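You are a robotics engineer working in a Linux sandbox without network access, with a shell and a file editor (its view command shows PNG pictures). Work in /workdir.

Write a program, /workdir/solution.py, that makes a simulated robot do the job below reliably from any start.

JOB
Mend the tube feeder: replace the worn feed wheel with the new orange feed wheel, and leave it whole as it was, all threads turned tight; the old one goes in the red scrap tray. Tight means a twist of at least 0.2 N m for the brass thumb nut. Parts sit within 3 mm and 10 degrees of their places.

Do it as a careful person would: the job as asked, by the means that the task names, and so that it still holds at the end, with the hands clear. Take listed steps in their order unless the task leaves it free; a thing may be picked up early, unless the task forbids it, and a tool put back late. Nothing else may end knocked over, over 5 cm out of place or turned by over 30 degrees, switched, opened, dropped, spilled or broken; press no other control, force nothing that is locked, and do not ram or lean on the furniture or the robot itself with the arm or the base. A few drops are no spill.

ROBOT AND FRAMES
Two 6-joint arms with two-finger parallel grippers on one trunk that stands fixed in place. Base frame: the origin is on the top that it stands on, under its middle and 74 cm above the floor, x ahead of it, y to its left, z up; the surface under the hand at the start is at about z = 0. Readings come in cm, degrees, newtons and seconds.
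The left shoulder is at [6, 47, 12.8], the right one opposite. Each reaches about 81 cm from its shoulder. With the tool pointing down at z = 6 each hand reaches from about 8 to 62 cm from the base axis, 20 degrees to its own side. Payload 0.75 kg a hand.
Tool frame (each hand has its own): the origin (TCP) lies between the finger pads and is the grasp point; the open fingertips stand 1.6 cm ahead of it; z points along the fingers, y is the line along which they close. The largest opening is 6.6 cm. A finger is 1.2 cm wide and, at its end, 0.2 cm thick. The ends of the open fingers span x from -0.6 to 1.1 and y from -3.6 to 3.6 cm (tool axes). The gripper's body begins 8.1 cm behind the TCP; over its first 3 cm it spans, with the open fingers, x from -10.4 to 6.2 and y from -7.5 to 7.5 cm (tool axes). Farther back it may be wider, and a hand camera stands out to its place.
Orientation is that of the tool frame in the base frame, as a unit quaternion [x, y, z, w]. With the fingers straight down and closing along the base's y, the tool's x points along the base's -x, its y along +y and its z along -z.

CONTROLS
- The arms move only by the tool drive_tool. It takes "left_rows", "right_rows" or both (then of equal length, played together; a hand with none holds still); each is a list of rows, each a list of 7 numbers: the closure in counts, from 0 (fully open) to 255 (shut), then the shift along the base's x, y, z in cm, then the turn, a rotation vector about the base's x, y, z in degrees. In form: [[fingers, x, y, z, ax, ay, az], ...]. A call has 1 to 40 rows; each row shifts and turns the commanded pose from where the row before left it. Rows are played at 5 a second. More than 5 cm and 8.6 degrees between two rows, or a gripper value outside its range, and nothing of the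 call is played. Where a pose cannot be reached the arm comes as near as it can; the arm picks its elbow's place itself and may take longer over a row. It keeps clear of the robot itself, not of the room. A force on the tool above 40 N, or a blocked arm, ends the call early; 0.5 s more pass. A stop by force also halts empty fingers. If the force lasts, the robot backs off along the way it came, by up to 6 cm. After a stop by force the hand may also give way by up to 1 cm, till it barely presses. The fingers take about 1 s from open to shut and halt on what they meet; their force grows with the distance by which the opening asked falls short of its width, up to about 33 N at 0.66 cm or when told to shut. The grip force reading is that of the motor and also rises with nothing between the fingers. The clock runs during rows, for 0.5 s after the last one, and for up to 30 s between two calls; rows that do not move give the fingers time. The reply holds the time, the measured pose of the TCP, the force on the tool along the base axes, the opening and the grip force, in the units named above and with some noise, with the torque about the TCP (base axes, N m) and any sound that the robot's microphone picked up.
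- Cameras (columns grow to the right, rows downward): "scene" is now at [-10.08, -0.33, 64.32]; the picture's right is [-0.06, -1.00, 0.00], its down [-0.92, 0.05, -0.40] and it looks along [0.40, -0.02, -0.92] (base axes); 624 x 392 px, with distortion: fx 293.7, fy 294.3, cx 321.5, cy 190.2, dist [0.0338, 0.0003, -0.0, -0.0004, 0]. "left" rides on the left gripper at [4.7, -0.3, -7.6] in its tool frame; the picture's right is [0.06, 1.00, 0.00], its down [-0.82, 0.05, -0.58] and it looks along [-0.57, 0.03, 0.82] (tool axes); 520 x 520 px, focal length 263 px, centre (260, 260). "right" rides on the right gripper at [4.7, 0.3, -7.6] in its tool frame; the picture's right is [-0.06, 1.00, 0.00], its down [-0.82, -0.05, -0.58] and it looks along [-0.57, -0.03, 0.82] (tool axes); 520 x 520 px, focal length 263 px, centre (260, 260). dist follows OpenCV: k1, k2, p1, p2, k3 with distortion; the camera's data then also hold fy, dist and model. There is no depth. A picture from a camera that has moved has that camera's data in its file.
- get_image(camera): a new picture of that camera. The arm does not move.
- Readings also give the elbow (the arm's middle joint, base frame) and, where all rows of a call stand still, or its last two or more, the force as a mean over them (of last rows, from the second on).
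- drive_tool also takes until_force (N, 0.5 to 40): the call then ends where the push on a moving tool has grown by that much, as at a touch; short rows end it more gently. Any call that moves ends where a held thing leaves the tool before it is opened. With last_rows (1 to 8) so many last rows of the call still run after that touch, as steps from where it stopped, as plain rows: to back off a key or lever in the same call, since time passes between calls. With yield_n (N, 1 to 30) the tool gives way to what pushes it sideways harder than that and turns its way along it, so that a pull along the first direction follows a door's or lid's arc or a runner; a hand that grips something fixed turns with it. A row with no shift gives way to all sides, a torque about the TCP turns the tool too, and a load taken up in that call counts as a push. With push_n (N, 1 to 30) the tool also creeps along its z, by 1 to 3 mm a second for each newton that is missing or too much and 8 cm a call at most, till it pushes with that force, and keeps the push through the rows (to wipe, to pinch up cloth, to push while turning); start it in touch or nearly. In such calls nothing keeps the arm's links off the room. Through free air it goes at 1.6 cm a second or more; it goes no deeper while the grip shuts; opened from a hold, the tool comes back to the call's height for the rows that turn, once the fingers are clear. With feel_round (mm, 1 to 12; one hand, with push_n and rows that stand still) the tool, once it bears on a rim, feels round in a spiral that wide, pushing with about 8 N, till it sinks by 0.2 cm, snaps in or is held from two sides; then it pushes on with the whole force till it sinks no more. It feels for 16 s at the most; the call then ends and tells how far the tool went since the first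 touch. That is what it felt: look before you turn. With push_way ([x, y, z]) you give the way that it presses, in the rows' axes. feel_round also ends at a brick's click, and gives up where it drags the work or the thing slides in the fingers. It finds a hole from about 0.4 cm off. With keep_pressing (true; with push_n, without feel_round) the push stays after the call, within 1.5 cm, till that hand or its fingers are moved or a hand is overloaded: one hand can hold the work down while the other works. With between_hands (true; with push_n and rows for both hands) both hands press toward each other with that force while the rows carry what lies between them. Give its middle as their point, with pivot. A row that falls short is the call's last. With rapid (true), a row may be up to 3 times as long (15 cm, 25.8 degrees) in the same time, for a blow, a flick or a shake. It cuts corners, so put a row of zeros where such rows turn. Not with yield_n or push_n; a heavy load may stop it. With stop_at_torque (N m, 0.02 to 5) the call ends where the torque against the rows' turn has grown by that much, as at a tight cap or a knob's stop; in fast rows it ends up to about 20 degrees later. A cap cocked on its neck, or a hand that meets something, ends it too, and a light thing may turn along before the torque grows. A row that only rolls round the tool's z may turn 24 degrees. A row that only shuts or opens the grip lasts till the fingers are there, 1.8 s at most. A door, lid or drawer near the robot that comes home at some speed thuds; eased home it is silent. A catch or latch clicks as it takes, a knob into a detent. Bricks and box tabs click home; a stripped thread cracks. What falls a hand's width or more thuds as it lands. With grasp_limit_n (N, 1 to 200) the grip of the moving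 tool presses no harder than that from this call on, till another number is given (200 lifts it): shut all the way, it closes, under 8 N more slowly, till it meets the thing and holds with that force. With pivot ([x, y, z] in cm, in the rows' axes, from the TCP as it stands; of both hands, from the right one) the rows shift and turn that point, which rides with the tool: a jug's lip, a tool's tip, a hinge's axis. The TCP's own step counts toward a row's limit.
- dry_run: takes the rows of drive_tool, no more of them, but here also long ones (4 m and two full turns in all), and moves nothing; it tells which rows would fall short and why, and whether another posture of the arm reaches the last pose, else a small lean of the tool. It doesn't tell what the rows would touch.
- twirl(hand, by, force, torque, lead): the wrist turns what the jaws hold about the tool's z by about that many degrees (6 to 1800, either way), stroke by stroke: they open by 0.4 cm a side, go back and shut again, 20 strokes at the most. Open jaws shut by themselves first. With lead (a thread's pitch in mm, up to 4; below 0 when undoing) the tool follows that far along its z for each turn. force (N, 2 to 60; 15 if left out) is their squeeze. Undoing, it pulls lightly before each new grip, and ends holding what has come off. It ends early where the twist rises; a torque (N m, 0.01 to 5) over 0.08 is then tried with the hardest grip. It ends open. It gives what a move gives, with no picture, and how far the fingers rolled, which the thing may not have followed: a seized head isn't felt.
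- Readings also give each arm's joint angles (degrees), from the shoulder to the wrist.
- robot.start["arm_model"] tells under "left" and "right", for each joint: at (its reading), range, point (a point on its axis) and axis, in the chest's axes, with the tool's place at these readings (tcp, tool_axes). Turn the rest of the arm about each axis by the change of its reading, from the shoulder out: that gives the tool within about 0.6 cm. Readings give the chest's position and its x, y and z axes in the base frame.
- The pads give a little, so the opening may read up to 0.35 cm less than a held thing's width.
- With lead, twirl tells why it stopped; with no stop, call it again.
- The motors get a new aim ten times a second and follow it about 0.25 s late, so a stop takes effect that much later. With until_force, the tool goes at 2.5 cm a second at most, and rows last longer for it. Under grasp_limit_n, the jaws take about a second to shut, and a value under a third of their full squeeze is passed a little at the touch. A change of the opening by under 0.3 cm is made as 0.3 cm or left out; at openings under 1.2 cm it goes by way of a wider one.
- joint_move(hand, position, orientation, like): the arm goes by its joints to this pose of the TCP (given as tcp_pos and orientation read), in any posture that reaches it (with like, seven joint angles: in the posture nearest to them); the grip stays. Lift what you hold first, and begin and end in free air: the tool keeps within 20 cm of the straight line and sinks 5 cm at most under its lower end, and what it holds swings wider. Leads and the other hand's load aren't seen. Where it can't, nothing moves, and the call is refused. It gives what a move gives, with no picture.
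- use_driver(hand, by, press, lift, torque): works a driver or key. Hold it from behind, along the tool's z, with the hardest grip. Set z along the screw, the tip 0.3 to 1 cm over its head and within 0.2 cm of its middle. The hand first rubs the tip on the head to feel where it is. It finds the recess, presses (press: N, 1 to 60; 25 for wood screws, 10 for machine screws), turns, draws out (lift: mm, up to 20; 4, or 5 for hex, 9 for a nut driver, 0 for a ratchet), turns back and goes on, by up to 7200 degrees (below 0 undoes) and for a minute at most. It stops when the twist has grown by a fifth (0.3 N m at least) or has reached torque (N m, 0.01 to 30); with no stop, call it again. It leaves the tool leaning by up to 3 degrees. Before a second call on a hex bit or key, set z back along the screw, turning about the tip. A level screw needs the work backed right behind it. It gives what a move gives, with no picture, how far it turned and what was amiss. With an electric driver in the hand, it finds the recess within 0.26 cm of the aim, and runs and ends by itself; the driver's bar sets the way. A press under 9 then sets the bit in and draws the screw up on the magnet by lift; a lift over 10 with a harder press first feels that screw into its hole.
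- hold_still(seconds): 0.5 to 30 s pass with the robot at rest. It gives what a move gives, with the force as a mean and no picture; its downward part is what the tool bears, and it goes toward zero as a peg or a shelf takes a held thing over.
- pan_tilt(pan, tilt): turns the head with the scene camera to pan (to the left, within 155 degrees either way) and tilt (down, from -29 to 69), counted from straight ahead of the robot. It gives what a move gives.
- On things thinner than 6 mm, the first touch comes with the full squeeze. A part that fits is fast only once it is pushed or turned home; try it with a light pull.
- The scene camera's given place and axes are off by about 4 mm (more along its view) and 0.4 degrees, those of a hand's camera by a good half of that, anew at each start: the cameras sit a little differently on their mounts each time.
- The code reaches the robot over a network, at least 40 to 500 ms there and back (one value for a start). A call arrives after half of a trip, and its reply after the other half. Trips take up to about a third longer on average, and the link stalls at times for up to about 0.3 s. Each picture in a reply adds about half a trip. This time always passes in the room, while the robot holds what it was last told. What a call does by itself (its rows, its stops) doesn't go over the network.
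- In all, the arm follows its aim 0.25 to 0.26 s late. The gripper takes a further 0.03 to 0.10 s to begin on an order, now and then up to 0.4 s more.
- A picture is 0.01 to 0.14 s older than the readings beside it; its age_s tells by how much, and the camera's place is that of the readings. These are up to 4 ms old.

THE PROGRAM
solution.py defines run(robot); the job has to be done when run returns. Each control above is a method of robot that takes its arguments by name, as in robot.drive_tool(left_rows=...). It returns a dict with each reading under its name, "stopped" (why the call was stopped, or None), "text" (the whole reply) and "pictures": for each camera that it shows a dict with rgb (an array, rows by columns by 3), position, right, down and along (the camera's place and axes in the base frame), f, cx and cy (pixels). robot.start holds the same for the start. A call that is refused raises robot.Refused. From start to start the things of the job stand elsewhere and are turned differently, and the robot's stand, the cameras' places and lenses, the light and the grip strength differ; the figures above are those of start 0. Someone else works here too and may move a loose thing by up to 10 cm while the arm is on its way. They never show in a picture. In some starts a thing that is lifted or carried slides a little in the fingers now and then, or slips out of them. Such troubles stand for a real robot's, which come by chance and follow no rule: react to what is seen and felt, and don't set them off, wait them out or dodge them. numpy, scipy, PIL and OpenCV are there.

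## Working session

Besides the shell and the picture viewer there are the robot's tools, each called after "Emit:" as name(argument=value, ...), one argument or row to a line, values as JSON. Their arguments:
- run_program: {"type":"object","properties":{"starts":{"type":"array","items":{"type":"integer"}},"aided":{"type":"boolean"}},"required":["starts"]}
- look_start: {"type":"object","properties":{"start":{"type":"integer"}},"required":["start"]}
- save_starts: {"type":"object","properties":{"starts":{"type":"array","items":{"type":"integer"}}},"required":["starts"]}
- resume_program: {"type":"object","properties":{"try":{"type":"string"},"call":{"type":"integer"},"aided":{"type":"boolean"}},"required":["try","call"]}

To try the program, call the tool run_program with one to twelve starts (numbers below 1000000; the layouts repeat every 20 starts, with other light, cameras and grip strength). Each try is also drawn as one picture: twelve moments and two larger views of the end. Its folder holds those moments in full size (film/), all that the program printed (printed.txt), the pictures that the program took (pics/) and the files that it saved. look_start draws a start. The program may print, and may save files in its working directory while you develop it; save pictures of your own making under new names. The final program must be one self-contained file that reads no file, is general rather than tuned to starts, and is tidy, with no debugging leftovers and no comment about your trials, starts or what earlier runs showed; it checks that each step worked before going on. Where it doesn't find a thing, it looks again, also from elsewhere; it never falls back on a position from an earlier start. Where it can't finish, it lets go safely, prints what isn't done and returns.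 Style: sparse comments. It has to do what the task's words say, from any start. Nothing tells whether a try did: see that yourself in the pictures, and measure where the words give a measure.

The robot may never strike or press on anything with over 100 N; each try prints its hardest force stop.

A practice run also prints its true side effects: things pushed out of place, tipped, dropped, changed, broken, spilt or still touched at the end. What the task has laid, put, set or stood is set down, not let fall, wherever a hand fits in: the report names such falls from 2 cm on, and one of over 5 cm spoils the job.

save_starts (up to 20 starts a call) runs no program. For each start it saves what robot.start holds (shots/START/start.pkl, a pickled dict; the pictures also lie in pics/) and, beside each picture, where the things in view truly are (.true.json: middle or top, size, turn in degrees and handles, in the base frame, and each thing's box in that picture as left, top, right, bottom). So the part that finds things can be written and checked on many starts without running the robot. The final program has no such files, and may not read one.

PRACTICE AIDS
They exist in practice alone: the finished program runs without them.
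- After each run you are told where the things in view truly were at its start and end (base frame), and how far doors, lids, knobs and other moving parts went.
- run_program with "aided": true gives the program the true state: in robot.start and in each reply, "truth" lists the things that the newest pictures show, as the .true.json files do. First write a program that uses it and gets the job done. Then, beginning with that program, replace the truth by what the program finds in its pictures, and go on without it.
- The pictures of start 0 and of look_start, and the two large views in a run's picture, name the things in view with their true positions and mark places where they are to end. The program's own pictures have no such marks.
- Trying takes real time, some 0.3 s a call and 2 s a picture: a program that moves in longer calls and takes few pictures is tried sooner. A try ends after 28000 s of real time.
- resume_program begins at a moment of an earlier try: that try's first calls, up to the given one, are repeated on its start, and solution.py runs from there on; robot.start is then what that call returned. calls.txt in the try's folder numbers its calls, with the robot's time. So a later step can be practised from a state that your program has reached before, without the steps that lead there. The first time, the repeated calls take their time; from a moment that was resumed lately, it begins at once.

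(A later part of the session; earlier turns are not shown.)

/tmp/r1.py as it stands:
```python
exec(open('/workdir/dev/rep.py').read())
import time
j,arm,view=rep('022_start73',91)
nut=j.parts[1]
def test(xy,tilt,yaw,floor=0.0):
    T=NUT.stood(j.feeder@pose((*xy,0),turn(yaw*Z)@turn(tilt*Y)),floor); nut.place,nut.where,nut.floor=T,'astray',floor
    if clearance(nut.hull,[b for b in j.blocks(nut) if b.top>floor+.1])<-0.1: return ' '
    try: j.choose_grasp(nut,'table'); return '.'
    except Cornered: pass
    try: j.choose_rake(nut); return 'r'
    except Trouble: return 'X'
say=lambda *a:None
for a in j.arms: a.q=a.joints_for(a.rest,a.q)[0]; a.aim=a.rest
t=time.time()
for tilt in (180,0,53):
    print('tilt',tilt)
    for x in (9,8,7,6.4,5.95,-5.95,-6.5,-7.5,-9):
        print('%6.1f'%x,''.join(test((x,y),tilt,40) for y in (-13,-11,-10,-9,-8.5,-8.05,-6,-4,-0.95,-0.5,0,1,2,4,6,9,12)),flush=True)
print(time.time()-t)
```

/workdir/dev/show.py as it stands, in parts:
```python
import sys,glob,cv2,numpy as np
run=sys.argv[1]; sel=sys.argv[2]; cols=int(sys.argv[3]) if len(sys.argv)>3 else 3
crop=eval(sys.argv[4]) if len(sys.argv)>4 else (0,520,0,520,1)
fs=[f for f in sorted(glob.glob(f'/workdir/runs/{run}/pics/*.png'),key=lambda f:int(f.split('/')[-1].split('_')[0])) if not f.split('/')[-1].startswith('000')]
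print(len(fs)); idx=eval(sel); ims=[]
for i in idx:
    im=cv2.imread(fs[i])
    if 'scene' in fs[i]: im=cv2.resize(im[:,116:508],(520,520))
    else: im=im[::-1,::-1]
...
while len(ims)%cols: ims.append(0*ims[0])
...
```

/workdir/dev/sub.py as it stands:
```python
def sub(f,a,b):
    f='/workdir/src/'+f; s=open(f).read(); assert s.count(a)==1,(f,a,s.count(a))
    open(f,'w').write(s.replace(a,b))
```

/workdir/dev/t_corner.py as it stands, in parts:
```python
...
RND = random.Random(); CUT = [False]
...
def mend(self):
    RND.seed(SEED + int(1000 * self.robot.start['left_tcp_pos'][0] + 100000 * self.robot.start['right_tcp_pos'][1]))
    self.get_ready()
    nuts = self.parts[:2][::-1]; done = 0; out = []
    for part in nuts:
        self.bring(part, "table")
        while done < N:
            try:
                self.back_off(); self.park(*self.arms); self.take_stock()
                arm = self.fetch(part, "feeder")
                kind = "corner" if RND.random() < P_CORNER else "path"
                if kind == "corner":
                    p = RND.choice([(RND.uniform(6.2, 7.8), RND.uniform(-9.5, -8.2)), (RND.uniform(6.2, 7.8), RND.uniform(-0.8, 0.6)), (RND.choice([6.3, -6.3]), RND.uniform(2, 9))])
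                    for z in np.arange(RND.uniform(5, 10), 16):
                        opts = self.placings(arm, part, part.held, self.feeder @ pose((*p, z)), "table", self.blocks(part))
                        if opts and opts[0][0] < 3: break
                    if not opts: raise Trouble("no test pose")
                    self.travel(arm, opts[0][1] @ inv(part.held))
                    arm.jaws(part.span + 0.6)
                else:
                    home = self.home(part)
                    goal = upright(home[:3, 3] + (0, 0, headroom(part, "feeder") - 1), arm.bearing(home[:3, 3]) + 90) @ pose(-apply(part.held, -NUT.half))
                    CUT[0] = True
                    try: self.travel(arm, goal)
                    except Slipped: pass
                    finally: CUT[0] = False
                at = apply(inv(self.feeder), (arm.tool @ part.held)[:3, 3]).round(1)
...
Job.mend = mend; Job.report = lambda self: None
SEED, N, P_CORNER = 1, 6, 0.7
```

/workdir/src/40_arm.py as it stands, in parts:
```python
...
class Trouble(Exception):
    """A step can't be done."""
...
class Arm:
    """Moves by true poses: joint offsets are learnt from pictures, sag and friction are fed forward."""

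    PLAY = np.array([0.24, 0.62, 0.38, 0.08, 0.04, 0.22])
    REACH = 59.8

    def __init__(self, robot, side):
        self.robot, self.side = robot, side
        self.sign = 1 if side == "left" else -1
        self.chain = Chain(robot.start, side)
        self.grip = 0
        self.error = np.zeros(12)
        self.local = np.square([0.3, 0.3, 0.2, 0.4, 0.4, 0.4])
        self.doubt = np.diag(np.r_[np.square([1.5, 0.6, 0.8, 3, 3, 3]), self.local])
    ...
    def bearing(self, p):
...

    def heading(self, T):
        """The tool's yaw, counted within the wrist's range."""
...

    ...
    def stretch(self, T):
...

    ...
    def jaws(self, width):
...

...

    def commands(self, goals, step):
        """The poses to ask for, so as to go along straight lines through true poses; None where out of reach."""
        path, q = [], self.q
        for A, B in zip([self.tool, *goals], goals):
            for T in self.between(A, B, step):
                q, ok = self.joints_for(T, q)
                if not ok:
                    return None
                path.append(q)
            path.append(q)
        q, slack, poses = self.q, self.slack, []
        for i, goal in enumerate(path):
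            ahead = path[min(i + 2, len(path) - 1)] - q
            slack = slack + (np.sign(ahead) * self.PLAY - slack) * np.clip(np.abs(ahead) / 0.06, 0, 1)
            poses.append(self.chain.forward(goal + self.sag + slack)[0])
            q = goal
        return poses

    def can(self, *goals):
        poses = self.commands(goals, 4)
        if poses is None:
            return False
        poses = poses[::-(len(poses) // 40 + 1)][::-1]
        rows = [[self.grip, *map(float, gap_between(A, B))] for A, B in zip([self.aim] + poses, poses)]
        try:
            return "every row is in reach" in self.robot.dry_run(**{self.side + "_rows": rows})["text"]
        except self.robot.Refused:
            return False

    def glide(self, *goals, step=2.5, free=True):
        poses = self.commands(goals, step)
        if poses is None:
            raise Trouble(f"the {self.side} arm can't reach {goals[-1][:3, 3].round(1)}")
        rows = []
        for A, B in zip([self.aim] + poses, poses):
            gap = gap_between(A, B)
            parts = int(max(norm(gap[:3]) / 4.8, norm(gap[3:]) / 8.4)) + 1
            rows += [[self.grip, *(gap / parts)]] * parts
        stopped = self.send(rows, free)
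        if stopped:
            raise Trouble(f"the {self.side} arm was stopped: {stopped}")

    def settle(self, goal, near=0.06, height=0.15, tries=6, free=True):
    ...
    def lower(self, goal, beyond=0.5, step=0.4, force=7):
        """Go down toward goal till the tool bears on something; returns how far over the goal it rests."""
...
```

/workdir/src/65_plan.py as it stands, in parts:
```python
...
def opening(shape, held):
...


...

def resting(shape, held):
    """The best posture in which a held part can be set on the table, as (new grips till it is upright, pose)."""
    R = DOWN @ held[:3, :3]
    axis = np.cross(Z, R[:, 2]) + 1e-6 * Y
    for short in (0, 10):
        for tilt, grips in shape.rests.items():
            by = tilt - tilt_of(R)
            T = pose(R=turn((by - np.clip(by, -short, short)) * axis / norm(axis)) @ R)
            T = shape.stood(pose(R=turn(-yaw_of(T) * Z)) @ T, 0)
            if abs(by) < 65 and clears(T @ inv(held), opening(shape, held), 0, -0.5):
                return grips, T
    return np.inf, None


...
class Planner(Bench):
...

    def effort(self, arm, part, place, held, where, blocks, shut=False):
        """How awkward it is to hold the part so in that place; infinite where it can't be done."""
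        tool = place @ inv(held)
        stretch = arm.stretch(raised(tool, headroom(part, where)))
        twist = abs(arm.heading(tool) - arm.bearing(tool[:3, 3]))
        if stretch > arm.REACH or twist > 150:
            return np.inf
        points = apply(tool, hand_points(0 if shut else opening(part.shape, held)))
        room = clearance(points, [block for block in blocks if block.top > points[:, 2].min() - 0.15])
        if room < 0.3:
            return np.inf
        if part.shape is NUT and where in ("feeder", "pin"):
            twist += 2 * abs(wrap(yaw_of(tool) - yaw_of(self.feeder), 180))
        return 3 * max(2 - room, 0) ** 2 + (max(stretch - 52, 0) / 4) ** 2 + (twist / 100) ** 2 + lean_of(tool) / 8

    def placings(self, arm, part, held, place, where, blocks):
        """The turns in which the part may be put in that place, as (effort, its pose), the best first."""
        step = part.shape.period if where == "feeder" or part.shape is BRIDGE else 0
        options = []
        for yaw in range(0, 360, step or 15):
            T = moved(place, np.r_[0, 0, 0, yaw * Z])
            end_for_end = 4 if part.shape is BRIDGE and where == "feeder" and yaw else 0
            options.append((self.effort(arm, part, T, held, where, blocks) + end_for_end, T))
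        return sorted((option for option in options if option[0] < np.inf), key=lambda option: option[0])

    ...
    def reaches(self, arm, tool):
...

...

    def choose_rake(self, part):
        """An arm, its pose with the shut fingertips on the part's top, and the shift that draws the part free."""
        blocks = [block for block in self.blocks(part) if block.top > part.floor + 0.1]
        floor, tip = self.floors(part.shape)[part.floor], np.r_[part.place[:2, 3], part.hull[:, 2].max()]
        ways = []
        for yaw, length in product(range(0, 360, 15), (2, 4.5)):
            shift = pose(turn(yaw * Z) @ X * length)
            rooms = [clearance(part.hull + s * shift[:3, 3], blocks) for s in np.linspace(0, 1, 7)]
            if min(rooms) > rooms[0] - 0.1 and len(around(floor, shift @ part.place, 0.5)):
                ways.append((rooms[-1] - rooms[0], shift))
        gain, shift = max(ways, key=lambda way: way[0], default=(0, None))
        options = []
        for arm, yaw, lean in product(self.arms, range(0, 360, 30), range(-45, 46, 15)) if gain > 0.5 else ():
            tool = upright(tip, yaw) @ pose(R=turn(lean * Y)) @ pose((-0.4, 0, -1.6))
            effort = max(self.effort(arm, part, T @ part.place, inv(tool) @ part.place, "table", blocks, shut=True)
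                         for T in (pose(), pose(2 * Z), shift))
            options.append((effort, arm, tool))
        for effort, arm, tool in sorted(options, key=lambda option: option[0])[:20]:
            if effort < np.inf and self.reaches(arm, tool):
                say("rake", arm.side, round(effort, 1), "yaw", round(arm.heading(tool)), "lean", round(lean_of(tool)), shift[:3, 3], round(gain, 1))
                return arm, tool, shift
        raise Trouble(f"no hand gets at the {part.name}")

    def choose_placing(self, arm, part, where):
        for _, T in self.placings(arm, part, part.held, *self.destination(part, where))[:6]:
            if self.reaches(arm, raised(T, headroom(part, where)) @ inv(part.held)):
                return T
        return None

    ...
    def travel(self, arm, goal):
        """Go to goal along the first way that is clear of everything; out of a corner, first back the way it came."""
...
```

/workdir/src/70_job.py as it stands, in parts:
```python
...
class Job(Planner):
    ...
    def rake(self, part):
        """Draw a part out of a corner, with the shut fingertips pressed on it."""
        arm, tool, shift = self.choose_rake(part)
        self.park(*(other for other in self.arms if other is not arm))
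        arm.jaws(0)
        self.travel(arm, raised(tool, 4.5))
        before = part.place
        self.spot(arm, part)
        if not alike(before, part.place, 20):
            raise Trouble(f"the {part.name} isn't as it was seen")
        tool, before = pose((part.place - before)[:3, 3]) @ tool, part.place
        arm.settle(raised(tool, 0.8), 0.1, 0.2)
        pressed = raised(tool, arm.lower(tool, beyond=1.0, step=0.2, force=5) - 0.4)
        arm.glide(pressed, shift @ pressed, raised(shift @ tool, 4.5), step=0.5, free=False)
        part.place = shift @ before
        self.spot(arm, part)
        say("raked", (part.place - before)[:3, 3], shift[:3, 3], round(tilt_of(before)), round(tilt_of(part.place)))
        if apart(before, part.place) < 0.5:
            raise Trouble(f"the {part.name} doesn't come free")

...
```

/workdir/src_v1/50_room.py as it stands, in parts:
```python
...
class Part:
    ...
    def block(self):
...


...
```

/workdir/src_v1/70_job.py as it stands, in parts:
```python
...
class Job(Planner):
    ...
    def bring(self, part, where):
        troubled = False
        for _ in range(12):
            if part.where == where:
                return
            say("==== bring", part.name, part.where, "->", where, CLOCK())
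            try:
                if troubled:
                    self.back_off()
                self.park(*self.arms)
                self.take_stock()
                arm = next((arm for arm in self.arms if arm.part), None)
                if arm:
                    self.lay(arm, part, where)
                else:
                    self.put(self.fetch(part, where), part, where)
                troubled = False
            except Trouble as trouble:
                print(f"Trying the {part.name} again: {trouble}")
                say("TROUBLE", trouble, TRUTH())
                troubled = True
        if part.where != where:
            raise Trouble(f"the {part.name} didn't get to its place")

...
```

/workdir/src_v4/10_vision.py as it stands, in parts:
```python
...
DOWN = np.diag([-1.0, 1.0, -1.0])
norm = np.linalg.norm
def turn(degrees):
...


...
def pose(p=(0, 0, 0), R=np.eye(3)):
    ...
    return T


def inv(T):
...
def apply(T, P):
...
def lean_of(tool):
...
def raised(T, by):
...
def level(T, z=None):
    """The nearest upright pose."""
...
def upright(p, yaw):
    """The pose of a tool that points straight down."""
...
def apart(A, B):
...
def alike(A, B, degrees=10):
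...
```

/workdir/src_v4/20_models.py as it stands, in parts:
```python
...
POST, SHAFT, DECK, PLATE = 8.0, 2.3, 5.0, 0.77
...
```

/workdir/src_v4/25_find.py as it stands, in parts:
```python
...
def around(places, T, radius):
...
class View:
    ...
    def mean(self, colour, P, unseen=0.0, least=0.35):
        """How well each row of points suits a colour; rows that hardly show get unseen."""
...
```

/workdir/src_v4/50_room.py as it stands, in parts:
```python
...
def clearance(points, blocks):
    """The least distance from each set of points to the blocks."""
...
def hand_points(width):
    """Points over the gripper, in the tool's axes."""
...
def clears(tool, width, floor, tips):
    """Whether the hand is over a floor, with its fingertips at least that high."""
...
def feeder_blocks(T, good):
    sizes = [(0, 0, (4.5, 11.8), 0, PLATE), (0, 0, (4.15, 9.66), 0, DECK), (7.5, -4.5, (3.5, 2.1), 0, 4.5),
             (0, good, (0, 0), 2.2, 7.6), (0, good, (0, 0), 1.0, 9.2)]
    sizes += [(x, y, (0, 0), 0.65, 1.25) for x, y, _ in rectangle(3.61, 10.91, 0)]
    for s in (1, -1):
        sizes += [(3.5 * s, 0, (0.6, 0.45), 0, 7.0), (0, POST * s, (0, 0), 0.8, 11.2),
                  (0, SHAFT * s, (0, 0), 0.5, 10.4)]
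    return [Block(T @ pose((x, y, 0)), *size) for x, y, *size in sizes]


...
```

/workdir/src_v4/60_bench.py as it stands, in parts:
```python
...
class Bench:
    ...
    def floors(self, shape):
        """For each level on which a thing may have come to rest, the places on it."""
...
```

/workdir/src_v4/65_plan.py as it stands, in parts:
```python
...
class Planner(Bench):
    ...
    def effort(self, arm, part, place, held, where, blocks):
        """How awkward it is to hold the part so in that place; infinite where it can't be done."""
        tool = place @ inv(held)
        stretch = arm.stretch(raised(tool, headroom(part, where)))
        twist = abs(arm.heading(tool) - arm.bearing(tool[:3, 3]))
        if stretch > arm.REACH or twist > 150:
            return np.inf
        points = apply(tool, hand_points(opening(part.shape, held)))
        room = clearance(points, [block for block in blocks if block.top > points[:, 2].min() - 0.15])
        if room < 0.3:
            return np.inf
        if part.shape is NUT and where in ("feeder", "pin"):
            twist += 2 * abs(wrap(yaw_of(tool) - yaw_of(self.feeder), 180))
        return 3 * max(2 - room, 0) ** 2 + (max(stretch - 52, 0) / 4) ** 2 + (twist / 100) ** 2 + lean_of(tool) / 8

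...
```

View /workdir/view/a.png

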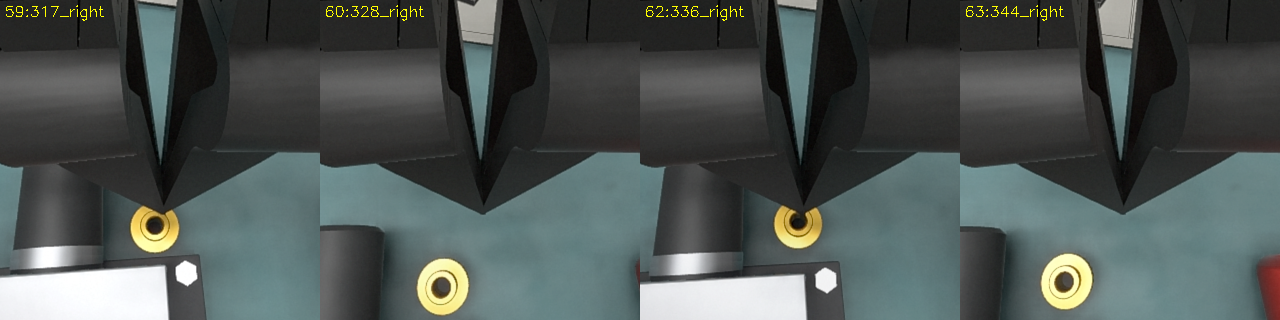

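```bash
cd /workdir && cat > /tmp/e4.py <<'EOF'
exec(open('/workdir/dev/sub.py').read())
import re
f='65_plan.py'
s=open('/workdir/src/'+f).read()
a=s.index('    def choose_rake'); b=s.index('    def choose_placing')
s=s[:a]+'''    def way_out(self, part, blocks):
        """The shift along its floor that gets a part the most room, or None."""
        floor, ways = self.floors(part.shape)[part.floor], [(0.5, None)]
        for yaw, length in product(range(0, 360, 15), (2, 4.5)):
            shift = pose(turn(yaw * Z) @ X * length)
            rooms = [clearance(part.hull + s * shift[:3, 3], blocks) for s in np.linspace(0, 1, 7)]
            if min(rooms) > rooms[0] - 0.1 and len(around(floor, shift @ part.place, 0.5)):
                ways.append((rooms[-1] - rooms[0], shift))
        return max(ways, key=lambda way: way[0])[1]

    def choose_pinch(self, part):
        """An arm, its pose and opening to nip a cornered part with the very fingertips, and the shift that frees it."""
        blocks = [block for block in self.blocks(part) if block.top > part.floor + 0.1]
        shift, options = self.way_out(part, blocks), []
        for tool, width in pinches(part) if shift is not None else ():
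            points = apply(tool, hand_points(width))
            room = clearance(np.vstack([points, points + 1.5 * Z, points + 4.5 * Z, apply(shift, points)]), blocks)
            for arm in self.arms if room > 0 and clears(tool, width, part.floor, 0.1) else ():
                twist = abs(arm.heading(tool) - arm.bearing(tool[:3, 3]))
                if twist < 150 and arm.stretch(raised(tool, 4.5)) < arm.REACH:
                    effort = 15 * max(0.8 - room, 0) + lean_of(tool) / 15 + (twist / 100) ** 2
                    options.append((effort + 3 * sum(alike(tool, T, 25) for T in part.missed), arm, tool, width))
        for _, arm, tool, width in sorted(options, key=lambda option: option[0])[:40]:
            if self.reaches(arm, tool):
                say("rake", arm.side, round(_, 1), "yaw", round(arm.heading(tool)), "lean", round(lean_of(tool)), width, shift[:3, 3])
                return arm, tool, width, shift
        raise Trouble(f"no hand gets at the {part.name}")

'''+s[b:]
s=s.replace(', blocks, shut=False):',', blocks):').replace('hand_points(0 if shut else opening(part.shape, held))','hand_points(opening(part.shape, held))')
s=s.replace('''def resting(shape, held):''','''def pinches(part):
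    """Tool poses, with openings, in which the fingertips just reach past the part's widest places."""
    for yaw, lean in product(range(0, 360, 15), range(-50, 51, 10)):
        T = upright(part.place[:3, 3], yaw) @ pose(R=turn(lean * Y))
        hull = apply(inv(T), part.hull)
        low, high = hull[:, 1].min(), hull[:, 1].max()
        sides = [hull[abs(hull[:, 1] - y) < 0.12] for y in (low, high)]
        a, b = (side[side[:, 2] < side[:, 2].min() + 0.3].mean(0) for side in sides)
        if high - low < 5.8 and abs(a[0] - b[0]) < 1.5:
            yield T @ pose(((a[0] + b[0]) / 2 - 0.4, (low + high) / 2, max(a[2], b[2]) - 1.05)), round(high - low + 0.7, 1)


def resting(shape, held):''')
open('/workdir/src/'+f,'w').write(s)
sub('50_room.py','''    sizes = [(0, 0, (4.5, 11.8), 0, PLATE), (0, 0, (4.15, 9.66), 0, DECK), (7.5, -4.5, (3.5, 2.1), 0, 4.5),
             (0, good, (0, 0), 2.2, 7.6), (0, good, (0, 0), 1.0, 9.2)]
''','''    sizes = [(0, 0, (4.5, 11.8), 0, PLATE), (0, 0, (4.15, 9.66), 0, DECK),
             (0, good, (0, 0), 2.2, 7.6), (0, good, (0, 0), 1.0, 9.2)]
    sizes += [(7.5, -4.5, (3.5, half), 0, top) for half, top in ((2.1, 3.4), (1.8, 4.0), (1.3, 4.5))]
''')
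EOF
python3 /tmp/e4.py; sed -i 's/choose_rake/choose_pinch/' /tmp/r1.py; sed -i 's/for tilt in (180,0,53):/for tilt,yaw in eval(sys.argv[1]):/; s/tilt,40)/tilt,yaw)/; s/print(.tilt.,tilt)/print("tilt",tilt,yaw)/; s/for x in (9,8,7,6.4,5.95,-5.95,-6.5,-7.5,-9)/for x in (8,7,6.4,5.95,-5.95)/' /tmp/r1.py
(timeout 570 python3 /tmp/r1.py "[(180,0),(0,0),(53,40)]" > /tmp/a.txt 2>&1 &  timeout 570 python3 /tmp/r1.py "[(53,170),(90,0),(90,90)]" > /tmp/b.txt 2>&1; wait); paste /tmp/a.txt /tmp/b.txt
```

```text
tilt 180 0	tilt 53 170
   8.0 .....r  r........	   8.0 ...rrr  rrr......
   7.0 ...rrX  Xrr......	   7.0 ...rrX  rrrr.....
   6.4 ..rrXX  XXrr.....	   6.4 ...rrX  XXrr.....
   6.0 ..rrXX  XXXr.....	   6.0 ..rrXX  XXrr.....
  -6.0 .......r.........	  -6.0 ...rrrrr.........
tilt 0 0	tilt 90 0
   8.0 .....r  r........	   8.0 ......  rrr......
   7.0 ...rrr  Xrr......	   7.0 ...rrr  XXr......
   6.4 ..rrXX  XXrr.....	   6.4 ...rXX  XXr......
   6.0 ..rrXX  XXrr.....	   6.0 ...rXX  XXX......
  -6.0 .......r.........	  -6.0 .................
tilt 53 40	tilt 90 90
   8.0 ..rrr   rrr......	   8.0 ......  r........
   7.0 .rrrr   Xrr......	   7.0 ...rXX  rrr......
   6.4 .rrrr   Xr.......	   6.4 ...rXX  XXr......
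   6.0 rrrrr   Xrrrrrrr.	   6.0 ...rXX  XXr......
  -6.0 ..rrrrXrrrrrrrrrr	  -6.0 .......r.........
229.80899953842163	145.04415440559387
```

```bash
cd /workdir && cat > /tmp/e5.py <<'EOF'
exec(open('/workdir/dev/sub.py').read())
f='65_plan.py'
s=open('/workdir/src/'+f).read()
a=s.index('def pinches(part)'); b=s.index('def resting(')
s=s[:a]+'''def hooks(part, way):
    """Poses for the shut fingertips to push a part that way, from behind its top or else on it, as (effort, pose)."""
    hull = part.hull
    middle = level(part.place, hull[:, 2].max() - 0.6)[:3, 3]
    behind = ((middle - hull[hull[:, 2] > middle[2]]) @ way).max() + 0.45
    for (effort, back), yaw, lean in product(((0, behind), (12, behind - 0.8), (20, 0)), range(0, 360, 30), (0, 15, 30, 45)):
        R = turn(lean * np.cross(Z, way)) @ turn((yaw + np.degrees(np.arctan2(way[1], way[0]))) * Z) @ DOWN
        yield effort + lean / 10, pose(middle - back * way, R) @ pose((-0.4, 0, -1.6))


'''+s[b:]
a=s.index('    def choose_pinch'); b=s.index('    def choose_placing')
s=s[:a]+'''    def choose_rake(self, part):
        """An arm, the pose in which its shut fingertips hook a cornered part, and the shift that frees it."""
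        blocks = [block for block in self.blocks(part) if block.top > part.floor + 0.1]
        shift, options = self.way_out(part, blocks), []
        for effort, tool in hooks(part, shift[:3, 3] / norm(shift[:3, 3])) if shift is not None else ():
            points = apply(tool, hand_points(0))
            room = clearance(np.vstack([points, points + 1.5 * Z, points + 4.5 * Z, apply(shift, points)]), blocks)
            effort += 10 * max(0.8 - room, 0) + 4 * sum(alike(tool, T, 35) for T in part.missed)
            for arm in self.arms if room > 0.1 and clears(tool, 0, part.floor, 0) else ():
                twist = abs(arm.heading(tool) - arm.bearing(tool[:3, 3]))
                if twist < 150 and arm.stretch(raised(tool, 4.5)) < arm.REACH:
                    options.append((effort + (twist / 100) ** 2, arm, tool))
        for _, arm, tool in sorted(options, key=lambda option: option[0])[:40]:
            if self.reaches(arm, tool) and self.reaches(arm, shift @ tool):
                say("rake", arm.side, round(_, 1), "yaw", round(arm.heading(tool)), "lean", round(lean_of(tool)), "back", round(apart(tool @ pose((0.4, 0, 1.6)), part.place), 1), shift[:3, 3], "from", apply(inv(self.feeder), part.place[:3, 3]))
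                return arm, tool, shift
        raise Trouble(f"no hand gets at the {part.name}")

'''+s[b:]
open('/workdir/src/'+f,'w').write(s)
f='70_job.py'
sub(f,'''"""Draw a part out of a corner, with the shut fingertips pressed on it."""''','''"""Draw a part out of a corner with the shut fingertips."""''')
sub(f,'''        arm.settle(raised(tool, 0.8), 0.1, 0.2)
        pressed = raised(tool, arm.lower(tool, beyond=1.0, step=0.2, force=5) - 0.4)
''','''        part.missed.append(tool)
        arm.settle(raised(tool, 1.4), 0.1, 0.2)
        pressed = raised(tool, max(arm.lower(tool, beyond=0, step=0.2, force=5) - 0.4, 0))
''')
EOF
python3 /tmp/e5.py; sed -i 's/choose_pinch/choose_rake/' /tmp/r1.py
sed -i "s/    try: j.choose_rake(nut); return 'r'/    try:\n        _,tool,_=j.choose_rake(nut); return str(int(apart(tool@pose((.4,0,1.6)),nut.place)*5))/" /tmp/r1.py
(timeout 570 python3 /tmp/r1.py "[(180,0),(0,0),(53,40)]" > /tmp/a.txt 2>&1 &  timeout 570 python3 /tmp/r1.py "[(53,170),(90,0),(90,90)]" > /tmp/b.txt 2>&1; wait); paste /tmp/a.txt /tmp/b.txt; grep -v "  find\|  lower\|stock\|fallen\|on pin" runs/023_start18/log.txt | grep -B9 -m1 "SETUP" | cut -c1-170
```

```text
tilt 180 0	tilt 53 170
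   8.0 .....6  6........	   8.0 ...662  376......
   7.0 ...666  666......	   7.0 ...555  6666.....
   6.4 ..6666  6666.....	   6.4 ...555  6666.....
   6.0 ..6666  6666.....	   6.0 ..4455  6666.....
  -6.0 .......6.........	  -6.0 ...55554.........
tilt 0 0	tilt 90 0
   8.0 .....5  5........	   8.0 ......  377......
   7.0 ...995  599......	   7.0 ...673  376......
   6.4 ..9995  5999.....	   6.4 ...666  666......
   6.0 ..5595  5995.....	   6.0 ...666  666......
  -6.0 .......5.........	  -6.0 .................
tilt 53 40	tilt 90 90
   8.0 ..777   222......	   8.0 ......  6........
   7.0 .6777   222......	   7.0 ...995  666......
   6.4 .6677   22.......	   6.4 ...995  666......
   6.0 56677   22223444.	   6.0 ...595  667......
  -6.0 ..444437772666666	  -6.0 .......6.........
210.669335603714	122.93287134170532
[314 p60] held right thumb nut 0.78 28 [0.49 0.   0.94] change [ 0.   -0.   -0.01 -0.11 -0.63  0.13] 2.7
[314 p60] look left False 1.0 7 [ 0.11  0.11 -0.13 -0.19  0.05  0.08] at [ 8.54 17.75  6.09] -30 O[22.8,7.0,1.0]/22/0 S[33.0,12.3,8.4]/-90/0 O[33.0,7.7,6.6]/-90/0 S[33.0,
[314 p60] bare 1.0
[316 p61] held right thumb nut 0.74 26 [0.49 0.   0.94] change [-0.01  0.    0.   -0.02 -0.09  0.02] 2.7
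[316 p61] look left False 0.0 0 [ 0. -0. -0. -0.  0. -0.] at [ 8.48 17.35  3.21] -30 O[22.8,7.0,1.0]/22/0 S[33.0,12.3,8.4]/-90/0 O[33.0,7.7,6.6]/-90/0 S[33.0,7.7,8.4]/-90
[325 p62] look left False 0.0 0 [ 0. -0. -0. -0. -0. -0.] at [ 9.13 17.34  5.43] -29 O[22.8,7.0,1.0]/22/0 S[33.0,12.3,8.4]/-90/0 O[33.0,7.7,6.6]/-90/0 S[33.0,7.7,8.4]/-90
[325 p62] note right thumb nut table 0.0 [42.42 27.91  1.16] -29 0
[325 p62] SAMPLE corner [7.5 0.5 7.1] ok 105 s 
[326 p62] travel left [20. 35. 26.] 0 via [42.2 28.2 26. ] [20. 35. 26.]
[326 p62] SETUP the left arm can't reach [20. 35. 26.]
```

```bash
cd /workdir && cat > /tmp/e6.py <<'EOF'
exec(open('/workdir/dev/sub.py').read())
f='40_arm.py'
sub(f,'''    def commands(self, goals, step):''','''    def commands(self, goals, step=STEP):''')
sub(f,'''        poses = self.commands(goals, 4)''','''        poses = self.commands(goals)''')
sub(f,'''    def glide(self, *goals, step=2.5, free=True):''','''    def glide(self, *goals, step=STEP, free=True):''')
sub(f,'''    REACH = 59.8
''','''    REACH, STEP = 59.8, 2.5
''')
EOF
python3 /tmp/e6.py; python3 - <<'EOF'
p='/workdir/dev/t_corner.py'; s=open(p).read()
s=s.replace("SEED, N, P_CORNER = 1, 6, 0.7","SEED, N, P_CORNER = 2, 6, 1")
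a=s.index("                    p = RND.choice"); b=s.index("                    arm.jaws(part.span + 0.6)")
s=s[:a]+'''                    for _ in range(12):
                        p = RND.choice([(RND.uniform(6.0, 7.2), RND.uniform(-9.0, -8.1)), (RND.uniform(6.0, 7.2), RND.uniform(-0.9, 0.2))])
                        opts = [o for z in np.arange(3, 16) for o in self.placings(arm, part, part.held, self.feeder @ pose((*p, z)), "table", self.blocks(part))[:1] if o[0] < 9]
                        try:
                            if opts: self.travel(arm, opts[0][1] @ inv(part.held)); break
                        except Trouble: pass
                    else: raise Trouble("no test pose")
'''+s[b:]
s=s.replace('nuts = self.parts[:2][::-1]','nuts = self.parts[:2]')
open(p,'w').write(s)
EOF
./build.sh dev/rec.py dev/t_corner.py
```

```text
(no output)
```

Emit:
run_program(
  starts=[13,1,2,5,8,15],
  aided=true,
)

```text
start 13: the program ran to its end; ended at 694 s after 295 calls; force stops 0; side effects: none; picture: runs/024_start13/film.png
truly, at the start (base frame, cm): orange feed wheel middle [32.9, 6.0, 1.0], turned 1.0 degrees; orange feed wheel middle [18.0, 2.7, 6.6], turned -90.0 degrees; bearing bridge middle [18.0, 5.0, 9.8], turned -90.0 degrees; brass thumb nut middle [18.0, 13.0, 11.3], turned -90.0 degrees; brass thumb nut middle [18.0, -3.0, 11.3], turned -90.0 degrees; worn feed wheel middle [18.0, 7.3, 6.6], turned -90.0 degrees; scrap top [20.0, -22.0, 0.4], turned -90.0 degrees; leaflet middle [47.2, 9.6, 13.3], turned -92.0 degrees; red scrap tray middle [20.0, -22.0, 1.5], turned -90.0 degrees
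truly, at the end (base frame, cm): orange feed wheel middle [32.9, 6.0, 1.0], turned 1.0 degrees; orange feed wheel middle [18.0, 2.7, 6.6], turned -90.0 degrees; bearing bridge middle [18.0, 5.0, 9.8], turned -90.0 degrees; brass thumb nut middle [24.5, -3.8, 1.0], turned -142.0 degrees; brass thumb nut middle [18.0, -3.0, 11.3], turned -90.0 degrees; worn feed wheel middle [18.0, 7.3, 6.6], turned -90.0 degrees; scrap top [20.0, -22.0, 0.4], turned -90.0 degrees; red scrap tray middle [20.0, -22.0, 1.5], turned -90.0 degrees; leaflet middle [47.2, 9.6, 13.3], turned -92.0 degrees
Trying the left thumb nut again: the left thumb nut isn't where it was seen.
Trying the left thumb nut again: the left thumb nut isn't where it was seen.
Trying the left thumb nut again: the left thumb nut isn't where it was seen.
Trying the left thumb nut again: the left thumb nut isn't where it was seen.
c+

start 1: the program ran to its end; ended at 478 s after 252 calls; force stops 0; side effects: none; picture: runs/024_start1/film.png
truly, at the start (base frame, cm): orange feed wheel middle [16.0, 2.3, 1.0], turned -108.0 degrees; orange feed wheel middle [33.0, -12.3, 6.6], turned -90.0 degrees; bearing bridge middle [33.0, -10.0, 9.8], turned -90.0 degrees; brass thumb nut middle [33.0, -2.0, 11.3], turned -90.0 degrees; brass thumb nut middle [33.0, -18.0, 11.3], turned -90.0 degrees; worn feed wheel middle [33.0, -7.7, 6.6], turned -90.0 degrees; scrap top [35.0, -37.0, 0.4], turned -90.0 degrees; red scrap tray middle [35.0, -37.0, 1.5], turned -90.0 degrees; leaflet middle [53.5, -9.1, 13.3], turned -88.0 degrees
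truly, at the end (base frame, cm): orange feed wheel middle [16.0, 2.3, 1.0], turned -108.0 degrees; orange feed wheel middle [33.0, -12.3, 6.6], turned -90.0 degrees; bearing bridge middle [33.0, -10.0, 9.8], turned -90.0 degrees; brass thumb nut middle [39.7, -10.7, 1.0], turned -68.0 degrees; brass thumb nut middle [33.0, -18.0, 11.3], turned -90.0 degrees; worn feed wheel middle [33.0, -7.7, 6.6], turned -90.0 degrees; scrap top [35.0, -37.0, 0.4], turned -90.0 degrees; red scrap tray middle [35.0, -37.0, 1.5], turned -90.0 degrees; leaflet middle [53.5, -9.1, 13.3], turned -88.0 degrees
c+

start 2: the program ran to its end; ended at 982 s after 543 calls; force stops 0; side effects: none; picture: runs/024_start2/film.png
truly, at the start (base frame, cm): orange feed wheel middle [10.1, 21.9, 1.0], turned 2.0 degrees; orange feed wheel middle [13.0, -2.3, 6.6], turned -90.0 degrees; bearing bridge middle [13.0, 0.0, 9.8], turned -90.0 degrees; brass thumb nut middle [13.0, 8.0, 11.3], turned -90.0 degrees; brass thumb nut middle [13.0, -8.0, 11.3], turned -90.0 degrees; worn feed wheel middle [13.0, 2.3, 6.6], turned -90.0 degrees; scrap top [15.0, -27.0, 0.4], turned -90.0 degrees; leaflet middle [46.8, -11.6, 13.3], turned -103.0 degrees; red scrap tray middle [15.0, -27.0, 1.5], turned -90.0 degrees
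truly, at the end (base frame, cm): orange feed wheel middle [10.1, 21.9, 1.0], turned 2.0 degrees; black spacer middle [13.0, 2.3, 8.4], turned -90.0 degrees; orange feed wheel middle [13.0, -2.3, 6.6], turned -90.0 degrees; black spacer middle [13.0, -2.3, 8.4], turned -90.0 degrees; bearing bridge middle [13.0, 0.0, 9.8], turned -90.0 degrees; brass thumb nut middle [18.4, -0.3, 1.0], turned 57.0 degrees; brass thumb nut middle [13.0, -8.0, 11.3], turned -90.0 degrees; worn feed wheel middle [13.0, 2.3, 6.6], turned -90.0 degrees; scrap top [15.0, -27.0, 0.4], turned -90.0 degrees; red scrap tray middle [15.0, -27.0, 1.5], turned -90.0 degrees; leaflet middle [46.8, -11.6, 13.3], turned -103.0 degrees
Trying the left thumb nut again: it slipped out of the fingers.
Trying the left thumb nut again: the left thumb nut isn't as it was seen.
Trying the left thumb nut again: the left thumb nut isn't as it was seen.
Trying the left thumb nut again: the left thumb nut isn't as it was seen.
c+ c+ c+ c+

start 5: the program ran to its end; ended at 839 s after 580 calls; force stops 0; side effects: none; picture: runs/024_start5/film.png
truly, at the start (base frame, cm): orange feed wheel middle [16.9, 3.9, 1.0], turned 175.0 degrees; orange feed wheel middle [28.0, -7.3, 6.6], turned -90.0 degrees; bearing bridge middle [28.0, -5.0, 9.8], turned -90.0 degrees; brass thumb nut middle [28.0, 3.0, 11.3], turned -90.0 degrees; brass thumb nut middle [28.0, -13.0, 11.3], turned -90.0 degrees; worn feed wheel middle [28.0, -2.7, 6.6], turned -90.0 degrees; scrap top [30.0, -32.0, 0.4], turned -90.0 degrees; red scrap tray middle [30.0, -32.0, 1.5], turned -90.0 degrees; leaflet middle [54.8, -18.7, 13.3], turned -91.0 degrees
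truly, at the end (base frame, cm): orange feed wheel middle [16.9, 3.9, 1.0], turned 175.0 degrees; orange feed wheel middle [28.0, -7.3, 6.6], turned -90.0 degrees; bearing bridge middle [28.0, -5.0, 9.8], turned -90.0 degrees; brass thumb nut middle [26.2, 28.1, 1.0], turned 8.0 degrees; brass thumb nut middle [28.0, -13.0, 11.3], turned -90.0 degrees; worn feed wheel middle [28.0, -2.7, 6.6], turned -90.0 degrees; scrap top [30.0, -32.0, 0.4], turned -90.0 degrees; red scrap tray middle [30.0, -32.0, 1.5], turned -90.0 degrees; leaflet middle [54.8, -18.7, 13.3], turned -91.0 degrees

start 8: the program ran to its end; ended at 801 s after 468 calls; force stops 0; side effects: none; picture: runs/024_start8/film.png
truly, at the start (base frame, cm): orange feed wheel middle [14.3, 23.4, 1.0], turned -117.0 degrees; orange feed wheel middle [18.0, 2.7, 6.6], turned -90.0 degrees; bearing bridge middle [18.0, 5.0, 9.8], turned -90.0 degrees; brass thumb nut middle [18.0, 13.0, 11.3], turned -90.0 degrees; brass thumb nut middle [18.0, -3.0, 11.3], turned -90.0 degrees; worn feed wheel middle [18.0, 7.3, 6.6], turned -90.0 degrees; scrap top [20.0, -22.0, 0.4], turned -90.0 degrees; leaflet middle [49.0, -6.1, 13.3], turned -95.0 degrees; red scrap tray middle [20.0, -22.0, 1.5], turned -90.0 degrees
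truly, at the end (base frame, cm): orange feed wheel middle [14.3, 23.4, 1.0], turned -117.0 degrees; black spacer middle [18.0, 7.3, 8.4], turned -90.0 degrees; orange feed wheel middle [18.0, 2.7, 6.6], turned -90.0 degrees; black spacer middle [18.0, 2.7, 8.4], turned -90.0 degrees; bearing bridge middle [18.0, 5.0, 9.8], turned -90.0 degrees; brass thumb nut middle [23.8, 4.4, 1.0], turned 67.0 degrees; brass thumb nut middle [18.0, -3.0, 11.3], turned -90.0 degrees; worn feed wheel middle [18.0, 7.3, 6.6], turned -90.0 degrees; scrap top [20.0, -22.0, 0.4], turned -90.0 degrees; red scrap tray middle [20.0, -22.0, 1.5], turned -90.0 degrees; leaflet middle [49.0, -6.1, 13.3], turned -95.0 degrees
c+ c+ c+ c+

start 15: the program ran to its end; ended at 1265 s after 841 calls; force stops 0; side effects: none; picture: runs/024_start15/film.png
truly, at the start (base frame, cm): orange feed wheel middle [35.6, 7.9, 1.0], turned -176.0 degrees; orange feed wheel middle [23.0, 2.7, 6.6], turned -90.0 degrees; bearing bridge middle [23.0, 5.0, 9.8], turned -90.0 degrees; brass thumb nut middle [23.0, 13.0, 11.3], turned -90.0 degrees; brass thumb nut middle [23.0, -3.0, 11.3], turned -90.0 degrees; worn feed wheel middle [23.0, 7.3, 6.6], turned -90.0 degrees; scrap top [25.0, -22.0, 0.4], turned -90.0 degrees; red scrap tray middle [25.0, -22.0, 1.5], turned -90.0 degrees; leaflet middle [52.3, 4.2, 13.3], turned -82.0 degrees
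truly, at the end (base frame, cm): orange feed wheel middle [37.8, 9.0, 1.0], turned 173.0 degrees; orange feed wheel middle [23.0, 2.7, 6.6], turned -90.0 degrees; bearing bridge middle [23.0, 5.0, 9.8], turned -90.0 degrees; brass thumb nut middle [28.3, 24.9, 1.0], turned 107.0 degrees; brass thumb nut middle [23.0, -3.0, 11.3], turned -90.0 degrees; worn feed wheel middle [23.0, 7.3, 6.6], turned -90.0 degrees; scrap top [25.0, -22.0, 0.4], turned -90.0 degrees; red scrap tray middle [25.0, -22.0, 1.5], turned -90.0 degrees
Trying the left thumb nut again: the left thumb nut isn't where it was seen.
Trying the left thumb nut again: the left thumb nut isn't where it was seen.
c+ c+ c+ c+ c+ c+
```

```bash
cd /workdir && for s in 13 1 2 5 8 15; do echo "== $s"; grep "rake\|SAMPLE\|SETUP\|STOPPED" runs/024_start$s/log.txt | cut -c1-125 | uniq -f2 ; done
```

```text
== 13
[129 p23] SAMPLE corner [ 6.4 -8.7  4.3] ok 28 s 
[132 p24] SETUP no hand gets at the left thumb nut
[151 p31] rake right 5.3 yaw 157 lean 45 back 0.5 [ 3.18 -3.18  0.  ] from [ 6.08 -8.04  1.36]
[168 p36] SETUP no hand gets at the left thumb nut
[207 p51] rake right 5.3 yaw 157 lean 45 back 0.5 [ 3.18 -3.18  0.  ] from [ 6.1  -8.02  1.35]
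[224 p56] SETUP no hand gets at the left thumb nut
[253 p67] rake right 5.3 yaw 157 lean 45 back 0.5 [ 3.18 -3.18  0.  ] from [ 6.03 -8.02  1.35]
[269 p71] rake right 5.4 yaw 157 lean 45 back 0.5 [ 3.18 -3.18  0.  ] from [ 6.09 -8.02  1.38]
[286 p76] SETUP no hand gets at the left thumb nut
== 1
[150 p23] SAMPLE corner [ 6.5 -0.8  4.8] ok 19 s 
[153 p24] SETUP no hand gets at the left thumb nut
== 2
[167 p30] SAMPLE corner [ 6.4 -0.1  4. ] ok 74 s 
[268 p53] SAMPLE corner [ 6.8 -0.3  4.7] ok 137 s 
[307 p61] rake right 11.0 yaw 157 lean 45 back 1.7 [ 3.18 -3.18  0.  ] from [ 6.69 -8.29  1.27]
[322 p63] raked [ 1.12 -0.61 -0.01] [ 3.18 -3.18  0.  ] 0 43
[332 p65] rake right 0.9 yaw 165 lean 0 back 0.5 [ 3.18 -3.18  0.  ] from [ 7.71 -9.03  1.15]
[346 p67] raked [ 2.65 -1.88 -0.38] [ 3.18 -3.18  0.  ] 53 180
[397 p79] drive_tool STOPPED stopped in row 6 (right hand): the held thing left the tool; the commanded pose is now the measu
[441 p89] SAMPLE corner [ 6.4 -7.9  4.4] ok 265 s 
[478 p97] SAMPLE corner [ 5.9 -0.6  4.7] ok 20 s 
[481 p98] SETUP no hand gets at the left thumb nut
[501 p105] rake left 22.0 yaw -94 lean 30 back 0.5 [3.9  2.25 0.  ] from [ 4.97 -0.6   1.07]
[509 p107] SETUP no hand gets at the left thumb nut
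[519 p110] rake left 25.9 yaw -94 lean 30 back 0.0 [3.9  2.25 0.  ] from [ 4.92 -0.63  1.04]
[527 p112] SETUP no hand gets at the left thumb nut
[537 p115] rake left 21.9 yaw -94 lean 30 back 0.5 [3.9  2.25 0.  ] from [ 4.97 -0.57  1.06]
== 5
[138 p22] SETUP no test pose
== 8
[134 p23] rake left 0.2 yaw -15 lean 0 back 1.5 [3.18 3.18 0.  ] from [9.28 1.06 0.65]
[150 p25] raked [ 2.28  2.75 -0.16] [3.18 3.18 0.  ] 53 54
[187 p33] SAMPLE corner [6.2 0.3 3.8] ok 111 s 
[288 p56] SAMPLE corner [ 7.  -0.1  3.9] ok 105 s 
[382 p79] SAMPLE corner [ 6.6 -8.3  4.6] ok 107 s 
[416 p87] SAMPLE corner [ 5.9 -0.9  4.6] ok 24 s 
[419 p88] SETUP no hand gets at the left thumb nut
== 15
[193 p38] SAMPLE corner [ 6.5 -8.2  3.7] ok 110 s 
[326 p73] SAMPLE corner [ 6.  -8.7  4.6] ok 161 s 
[360 p81] rake right 4.4 yaw 41 lean 30 back 1.4 [ 4.35 -1.16  0.  ] from [  5.88 -11.09   0.87]
[376 p83] raked [ 3.28 -1.43  0.15] [ 4.35 -1.16  0.  ] 53 90
[414 p91] SAMPLE corner [ 5.9 -8.6  4.7] ok 104 s 
[588 p130] SAMPLE corner [ 6.5 -0.9  4.8] ok 214 s 
[627 p138] rake left 3.3 yaw 1 lean 15 back 0.9 [2.25 3.9  0.  ] from [6.37 0.34 0.71]
[648 p140] raked [ 0.87  3.03 -0.05] [2.25 3.9  0.  ] 53 90
[717 p156] SAMPLE corner [ 6.3 -0.2  4.3] ok 156 s 
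[752 p164] rake left 3.0 yaw -75 lean 30 back 1.4 [1.93 0.52 0.  ] from [6.77 1.3  1.2 ]
[769 p166] raked [ 1.75 -0.01 -0.04] [1.93 0.52 0.  ] 90 90
[839 p182] SAMPLE corner [ 5.6 -0.4  4.6] ok 142 s 
```

```bash
cd /workdir && sed -n '/^\[132 p24\]/,/^\[168 p36\]/p' runs/024_start13/log.txt | grep -v "stock [sn]\|on pin\|travel\|====" | cut -c1-150 | head -42; echo; sed -n '/^\[501 p105\]/,/^\[509 p107\]/p' runs/024_start2/log.txt | grep -v "stock [sn]\|on pin\|travel\|====" | cut -c1-150 | head -12;  python3 dev/show.py 024_start13 "[23,31,32]" 3 "(60,460,60,460,1)"; cp view/a.png /tmp/a1.png; python3 dev/show.py 024_start2 "[97,105,106]" 3 "(60,460,60,460,1)"; python3 -c "
import cv2,numpy as np
cv2.imwrite('/workdir/view/a.png',np.vstack([cv2.imread('/tmp/a1.png'),cv2.imread('/workdir/view/a.png')]))"
```

```text
[132 p24]   find brass 0.0 1.0 21 [23.83 -3.82  0.97] 0.0
[132 p24]   find brass 0.0 1.0 21 [23.81 -3.82  1.  ] 149.9
[132 p24]   find orange 0.77 0.85 136 [32.26  5.99  0.98] -29.2
[132 p24]   find orange 0.77 0.85 136 [32.25  5.99  0.98] -29.5
[132 p24]   find red 0.75 0.82 103 [ 19.18 -21.79   1.68] -0.9
[132 p24]   find red 0.3 0.11 13 [ 12.1  -21.91   1.53] 4.4
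[132 p24]   find red 0.29 0.05 5 [ 17.39 -14.9    1.51] 20.2
[132 p24]   find red 0.53 0.45 56 [ 20.14 -22.95   1.55] 90.0
[132 p24]   find red 0.29 0.08 9 [ 12.04 -21.22   1.48] 98.7
[132 p24]   find red 0.25 0.04 5 [ 17.28 -14.92   1.52] 109.2
[132 p24]   find red 0.75 0.84 105 [ 19.14 -21.73   1.75] -0.9
[132 p24]   find brass 0.0 1.0 21 [23.83 -3.82  0.97] 0.0
[132 p24]   find brass 0.0 1.0 21 [23.81 -3.82  1.  ] 149.9
[132 p24]   find brass 0.0 1.0 21 [23.83 -3.82  0.97] 0.0
[132 p24]   find brass 0.0 1.0 21 [23.81 -3.82  1.  ] 149.9
[132 p24] stock unseen ['left thumb nut']
[132 p24] SETUP no hand gets at the left thumb nut
[133 p25]   find brass 0.0 1.0 21 [23.83 -3.82  0.97] 0.0
[133 p25]   find brass 0.0 1.0 21 [23.81 -3.82  1.  ] 149.9
[133 p25]   find orange 0.78 0.85 136 [32.26  5.99  0.98] 29.8
[133 p25]   find orange 0.78 0.85 136 [32.25  5.99  0.98] -29.4
[133 p25]   find red 0.76 0.83 104 [ 19.18 -21.78   1.68] -0.9
[133 p25]   find red 0.3 0.1 12 [ 12.1  -21.9    1.53] 4.1
[133 p25]   find red 0.29 0.05 5 [ 17.4  -14.89   1.51] 20.2
[133 p25]   find red 0.53 0.45 56 [ 20.14 -22.95   1.55] 90.0
[133 p25]   find red 0.29 0.08 9 [ 12.04 -21.24   1.48] 98.9
[133 p25]   find red 0.25 0.04 5 [ 17.29 -14.92   1.52] 109.2
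[133 p25]   find red 0.76 0.84 106 [ 19.14 -21.73   1.75] -0.9
[133 p25]   find brass 0.0 1.0 21 [23.83 -3.82  0.97] 0.0
[133 p25]   find brass 0.0 1.0 21 [23.81 -3.82  1.  ] 149.9
[133 p25]   find brass 0.0 1.0 21 [23.83 -3.82  0.97] 0.0
[133 p25]   find brass 0.0 1.0 21 [23.81 -3.82  1.  ] 149.9
[133 p25] stock unseen ['left thumb nut']
[134 p26]   fallen brass 0.0 0.64/0.90/25/90 0.63/0.87/27/90 0.46/0.66/24/53 0.32/0.96/26/97 0.30/0.94/24/95 0.52/0.73/26/61 [23.72 -3.76  1.35]
[134 p26]   fallen brass 5.0 0.58/0.82/25/90 0.35/0.54/18/53 0.32/0.99/25/52 0.29/0.89/26/96 0.32/0.51/17/57 0.31/0.99/23/52 [21.02 -3.45  6.37]
[134 p26]   fallen brass 10.3 0.42/0.63/20/90 0.32/0.60/12/53 0.30/0.52/18/53 0.21/0.71/19/94 0.24/0.63/17/60 0.33/0.50/19/60 [18.04 -2.99 11.66]
[134 p26] sightings [(np.float64(0.12), 0.0), (np.float64(0.25), 5.0)]
[134 p26] search left thumb nut [24.2  -3.95  1.  ] O[32.9,6.0,1.0]/1/0 S[18.0,7.3,8.4]/-90/0 O[18.0,2.7,6.6]/-90/0 S[18.0,2.7,8.4]/-90/0 B[18.0,5.0,9
[139 p27] look right True 0.76 331 [-0.01  0.06  0.04  0.01 -0.43  0.04] at [  9.2  -12.44   9.81] 119 O[32.9,6.0,1.0]/1/0 S[18.0,7.3,8.4]/-90/0 O[18.
[139 p27]   fallen brass 0.0 0.73/0.76/67/0 0.67/0.82/40/53 0.67/0.81/42/52 0.76/0.79/69/1 0.72/0.87/42/59 0.73/0.87/44/60 [23.88 -3.72  0.88]
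[139 p27] sightings [(np.float64(0.73), 0.0)]
[139 p27] note left thumb nut table 0.0 [23.88 -3.72  0.88] 150 0

[501 p105] rake left 22.0 yaw -94 lean 30 back 0.5 [3.9  2.25 0.  ] from [ 4.97 -0.6   1.07]
[505 p106] look left True 0.7 61 [ 0.02 -0.07 -0.06  0.14  0.48 -0.3 ] at [ 5.2  -0.62  7.47] -93 O[10.1,21.9,1.0]/2/0 S[13.0,2.3,8.4]/-90/0 O[13.0,-2
[505 p106]   fallen brass 0.0 0.75/0.85/53/0 0.57/0.78/28/52 0.44/0.63/24/52 0.76/0.86/52/1 0.61/0.82/30/53 0.58/0.78/28/52 [18.89 -0.8   1.  ]
[505 p106] note left thumb nut table 0.0 [18.89 -0.8   1.  ] 25 0
[505 p106] TROUBLE the left thumb nut isn't as it was seen O[10.1,21.9,1.0]/2/0 S[13.0,2.3,8.4]/-90/0 O[13.0,-2.3,6.6]/-90/0 S[13.0,-2.3,8.4]/-90/0 B[
[509 p107]   find brass 0.0 0.98 15 [18.94 -0.68  0.96] 0.0
80
117
```

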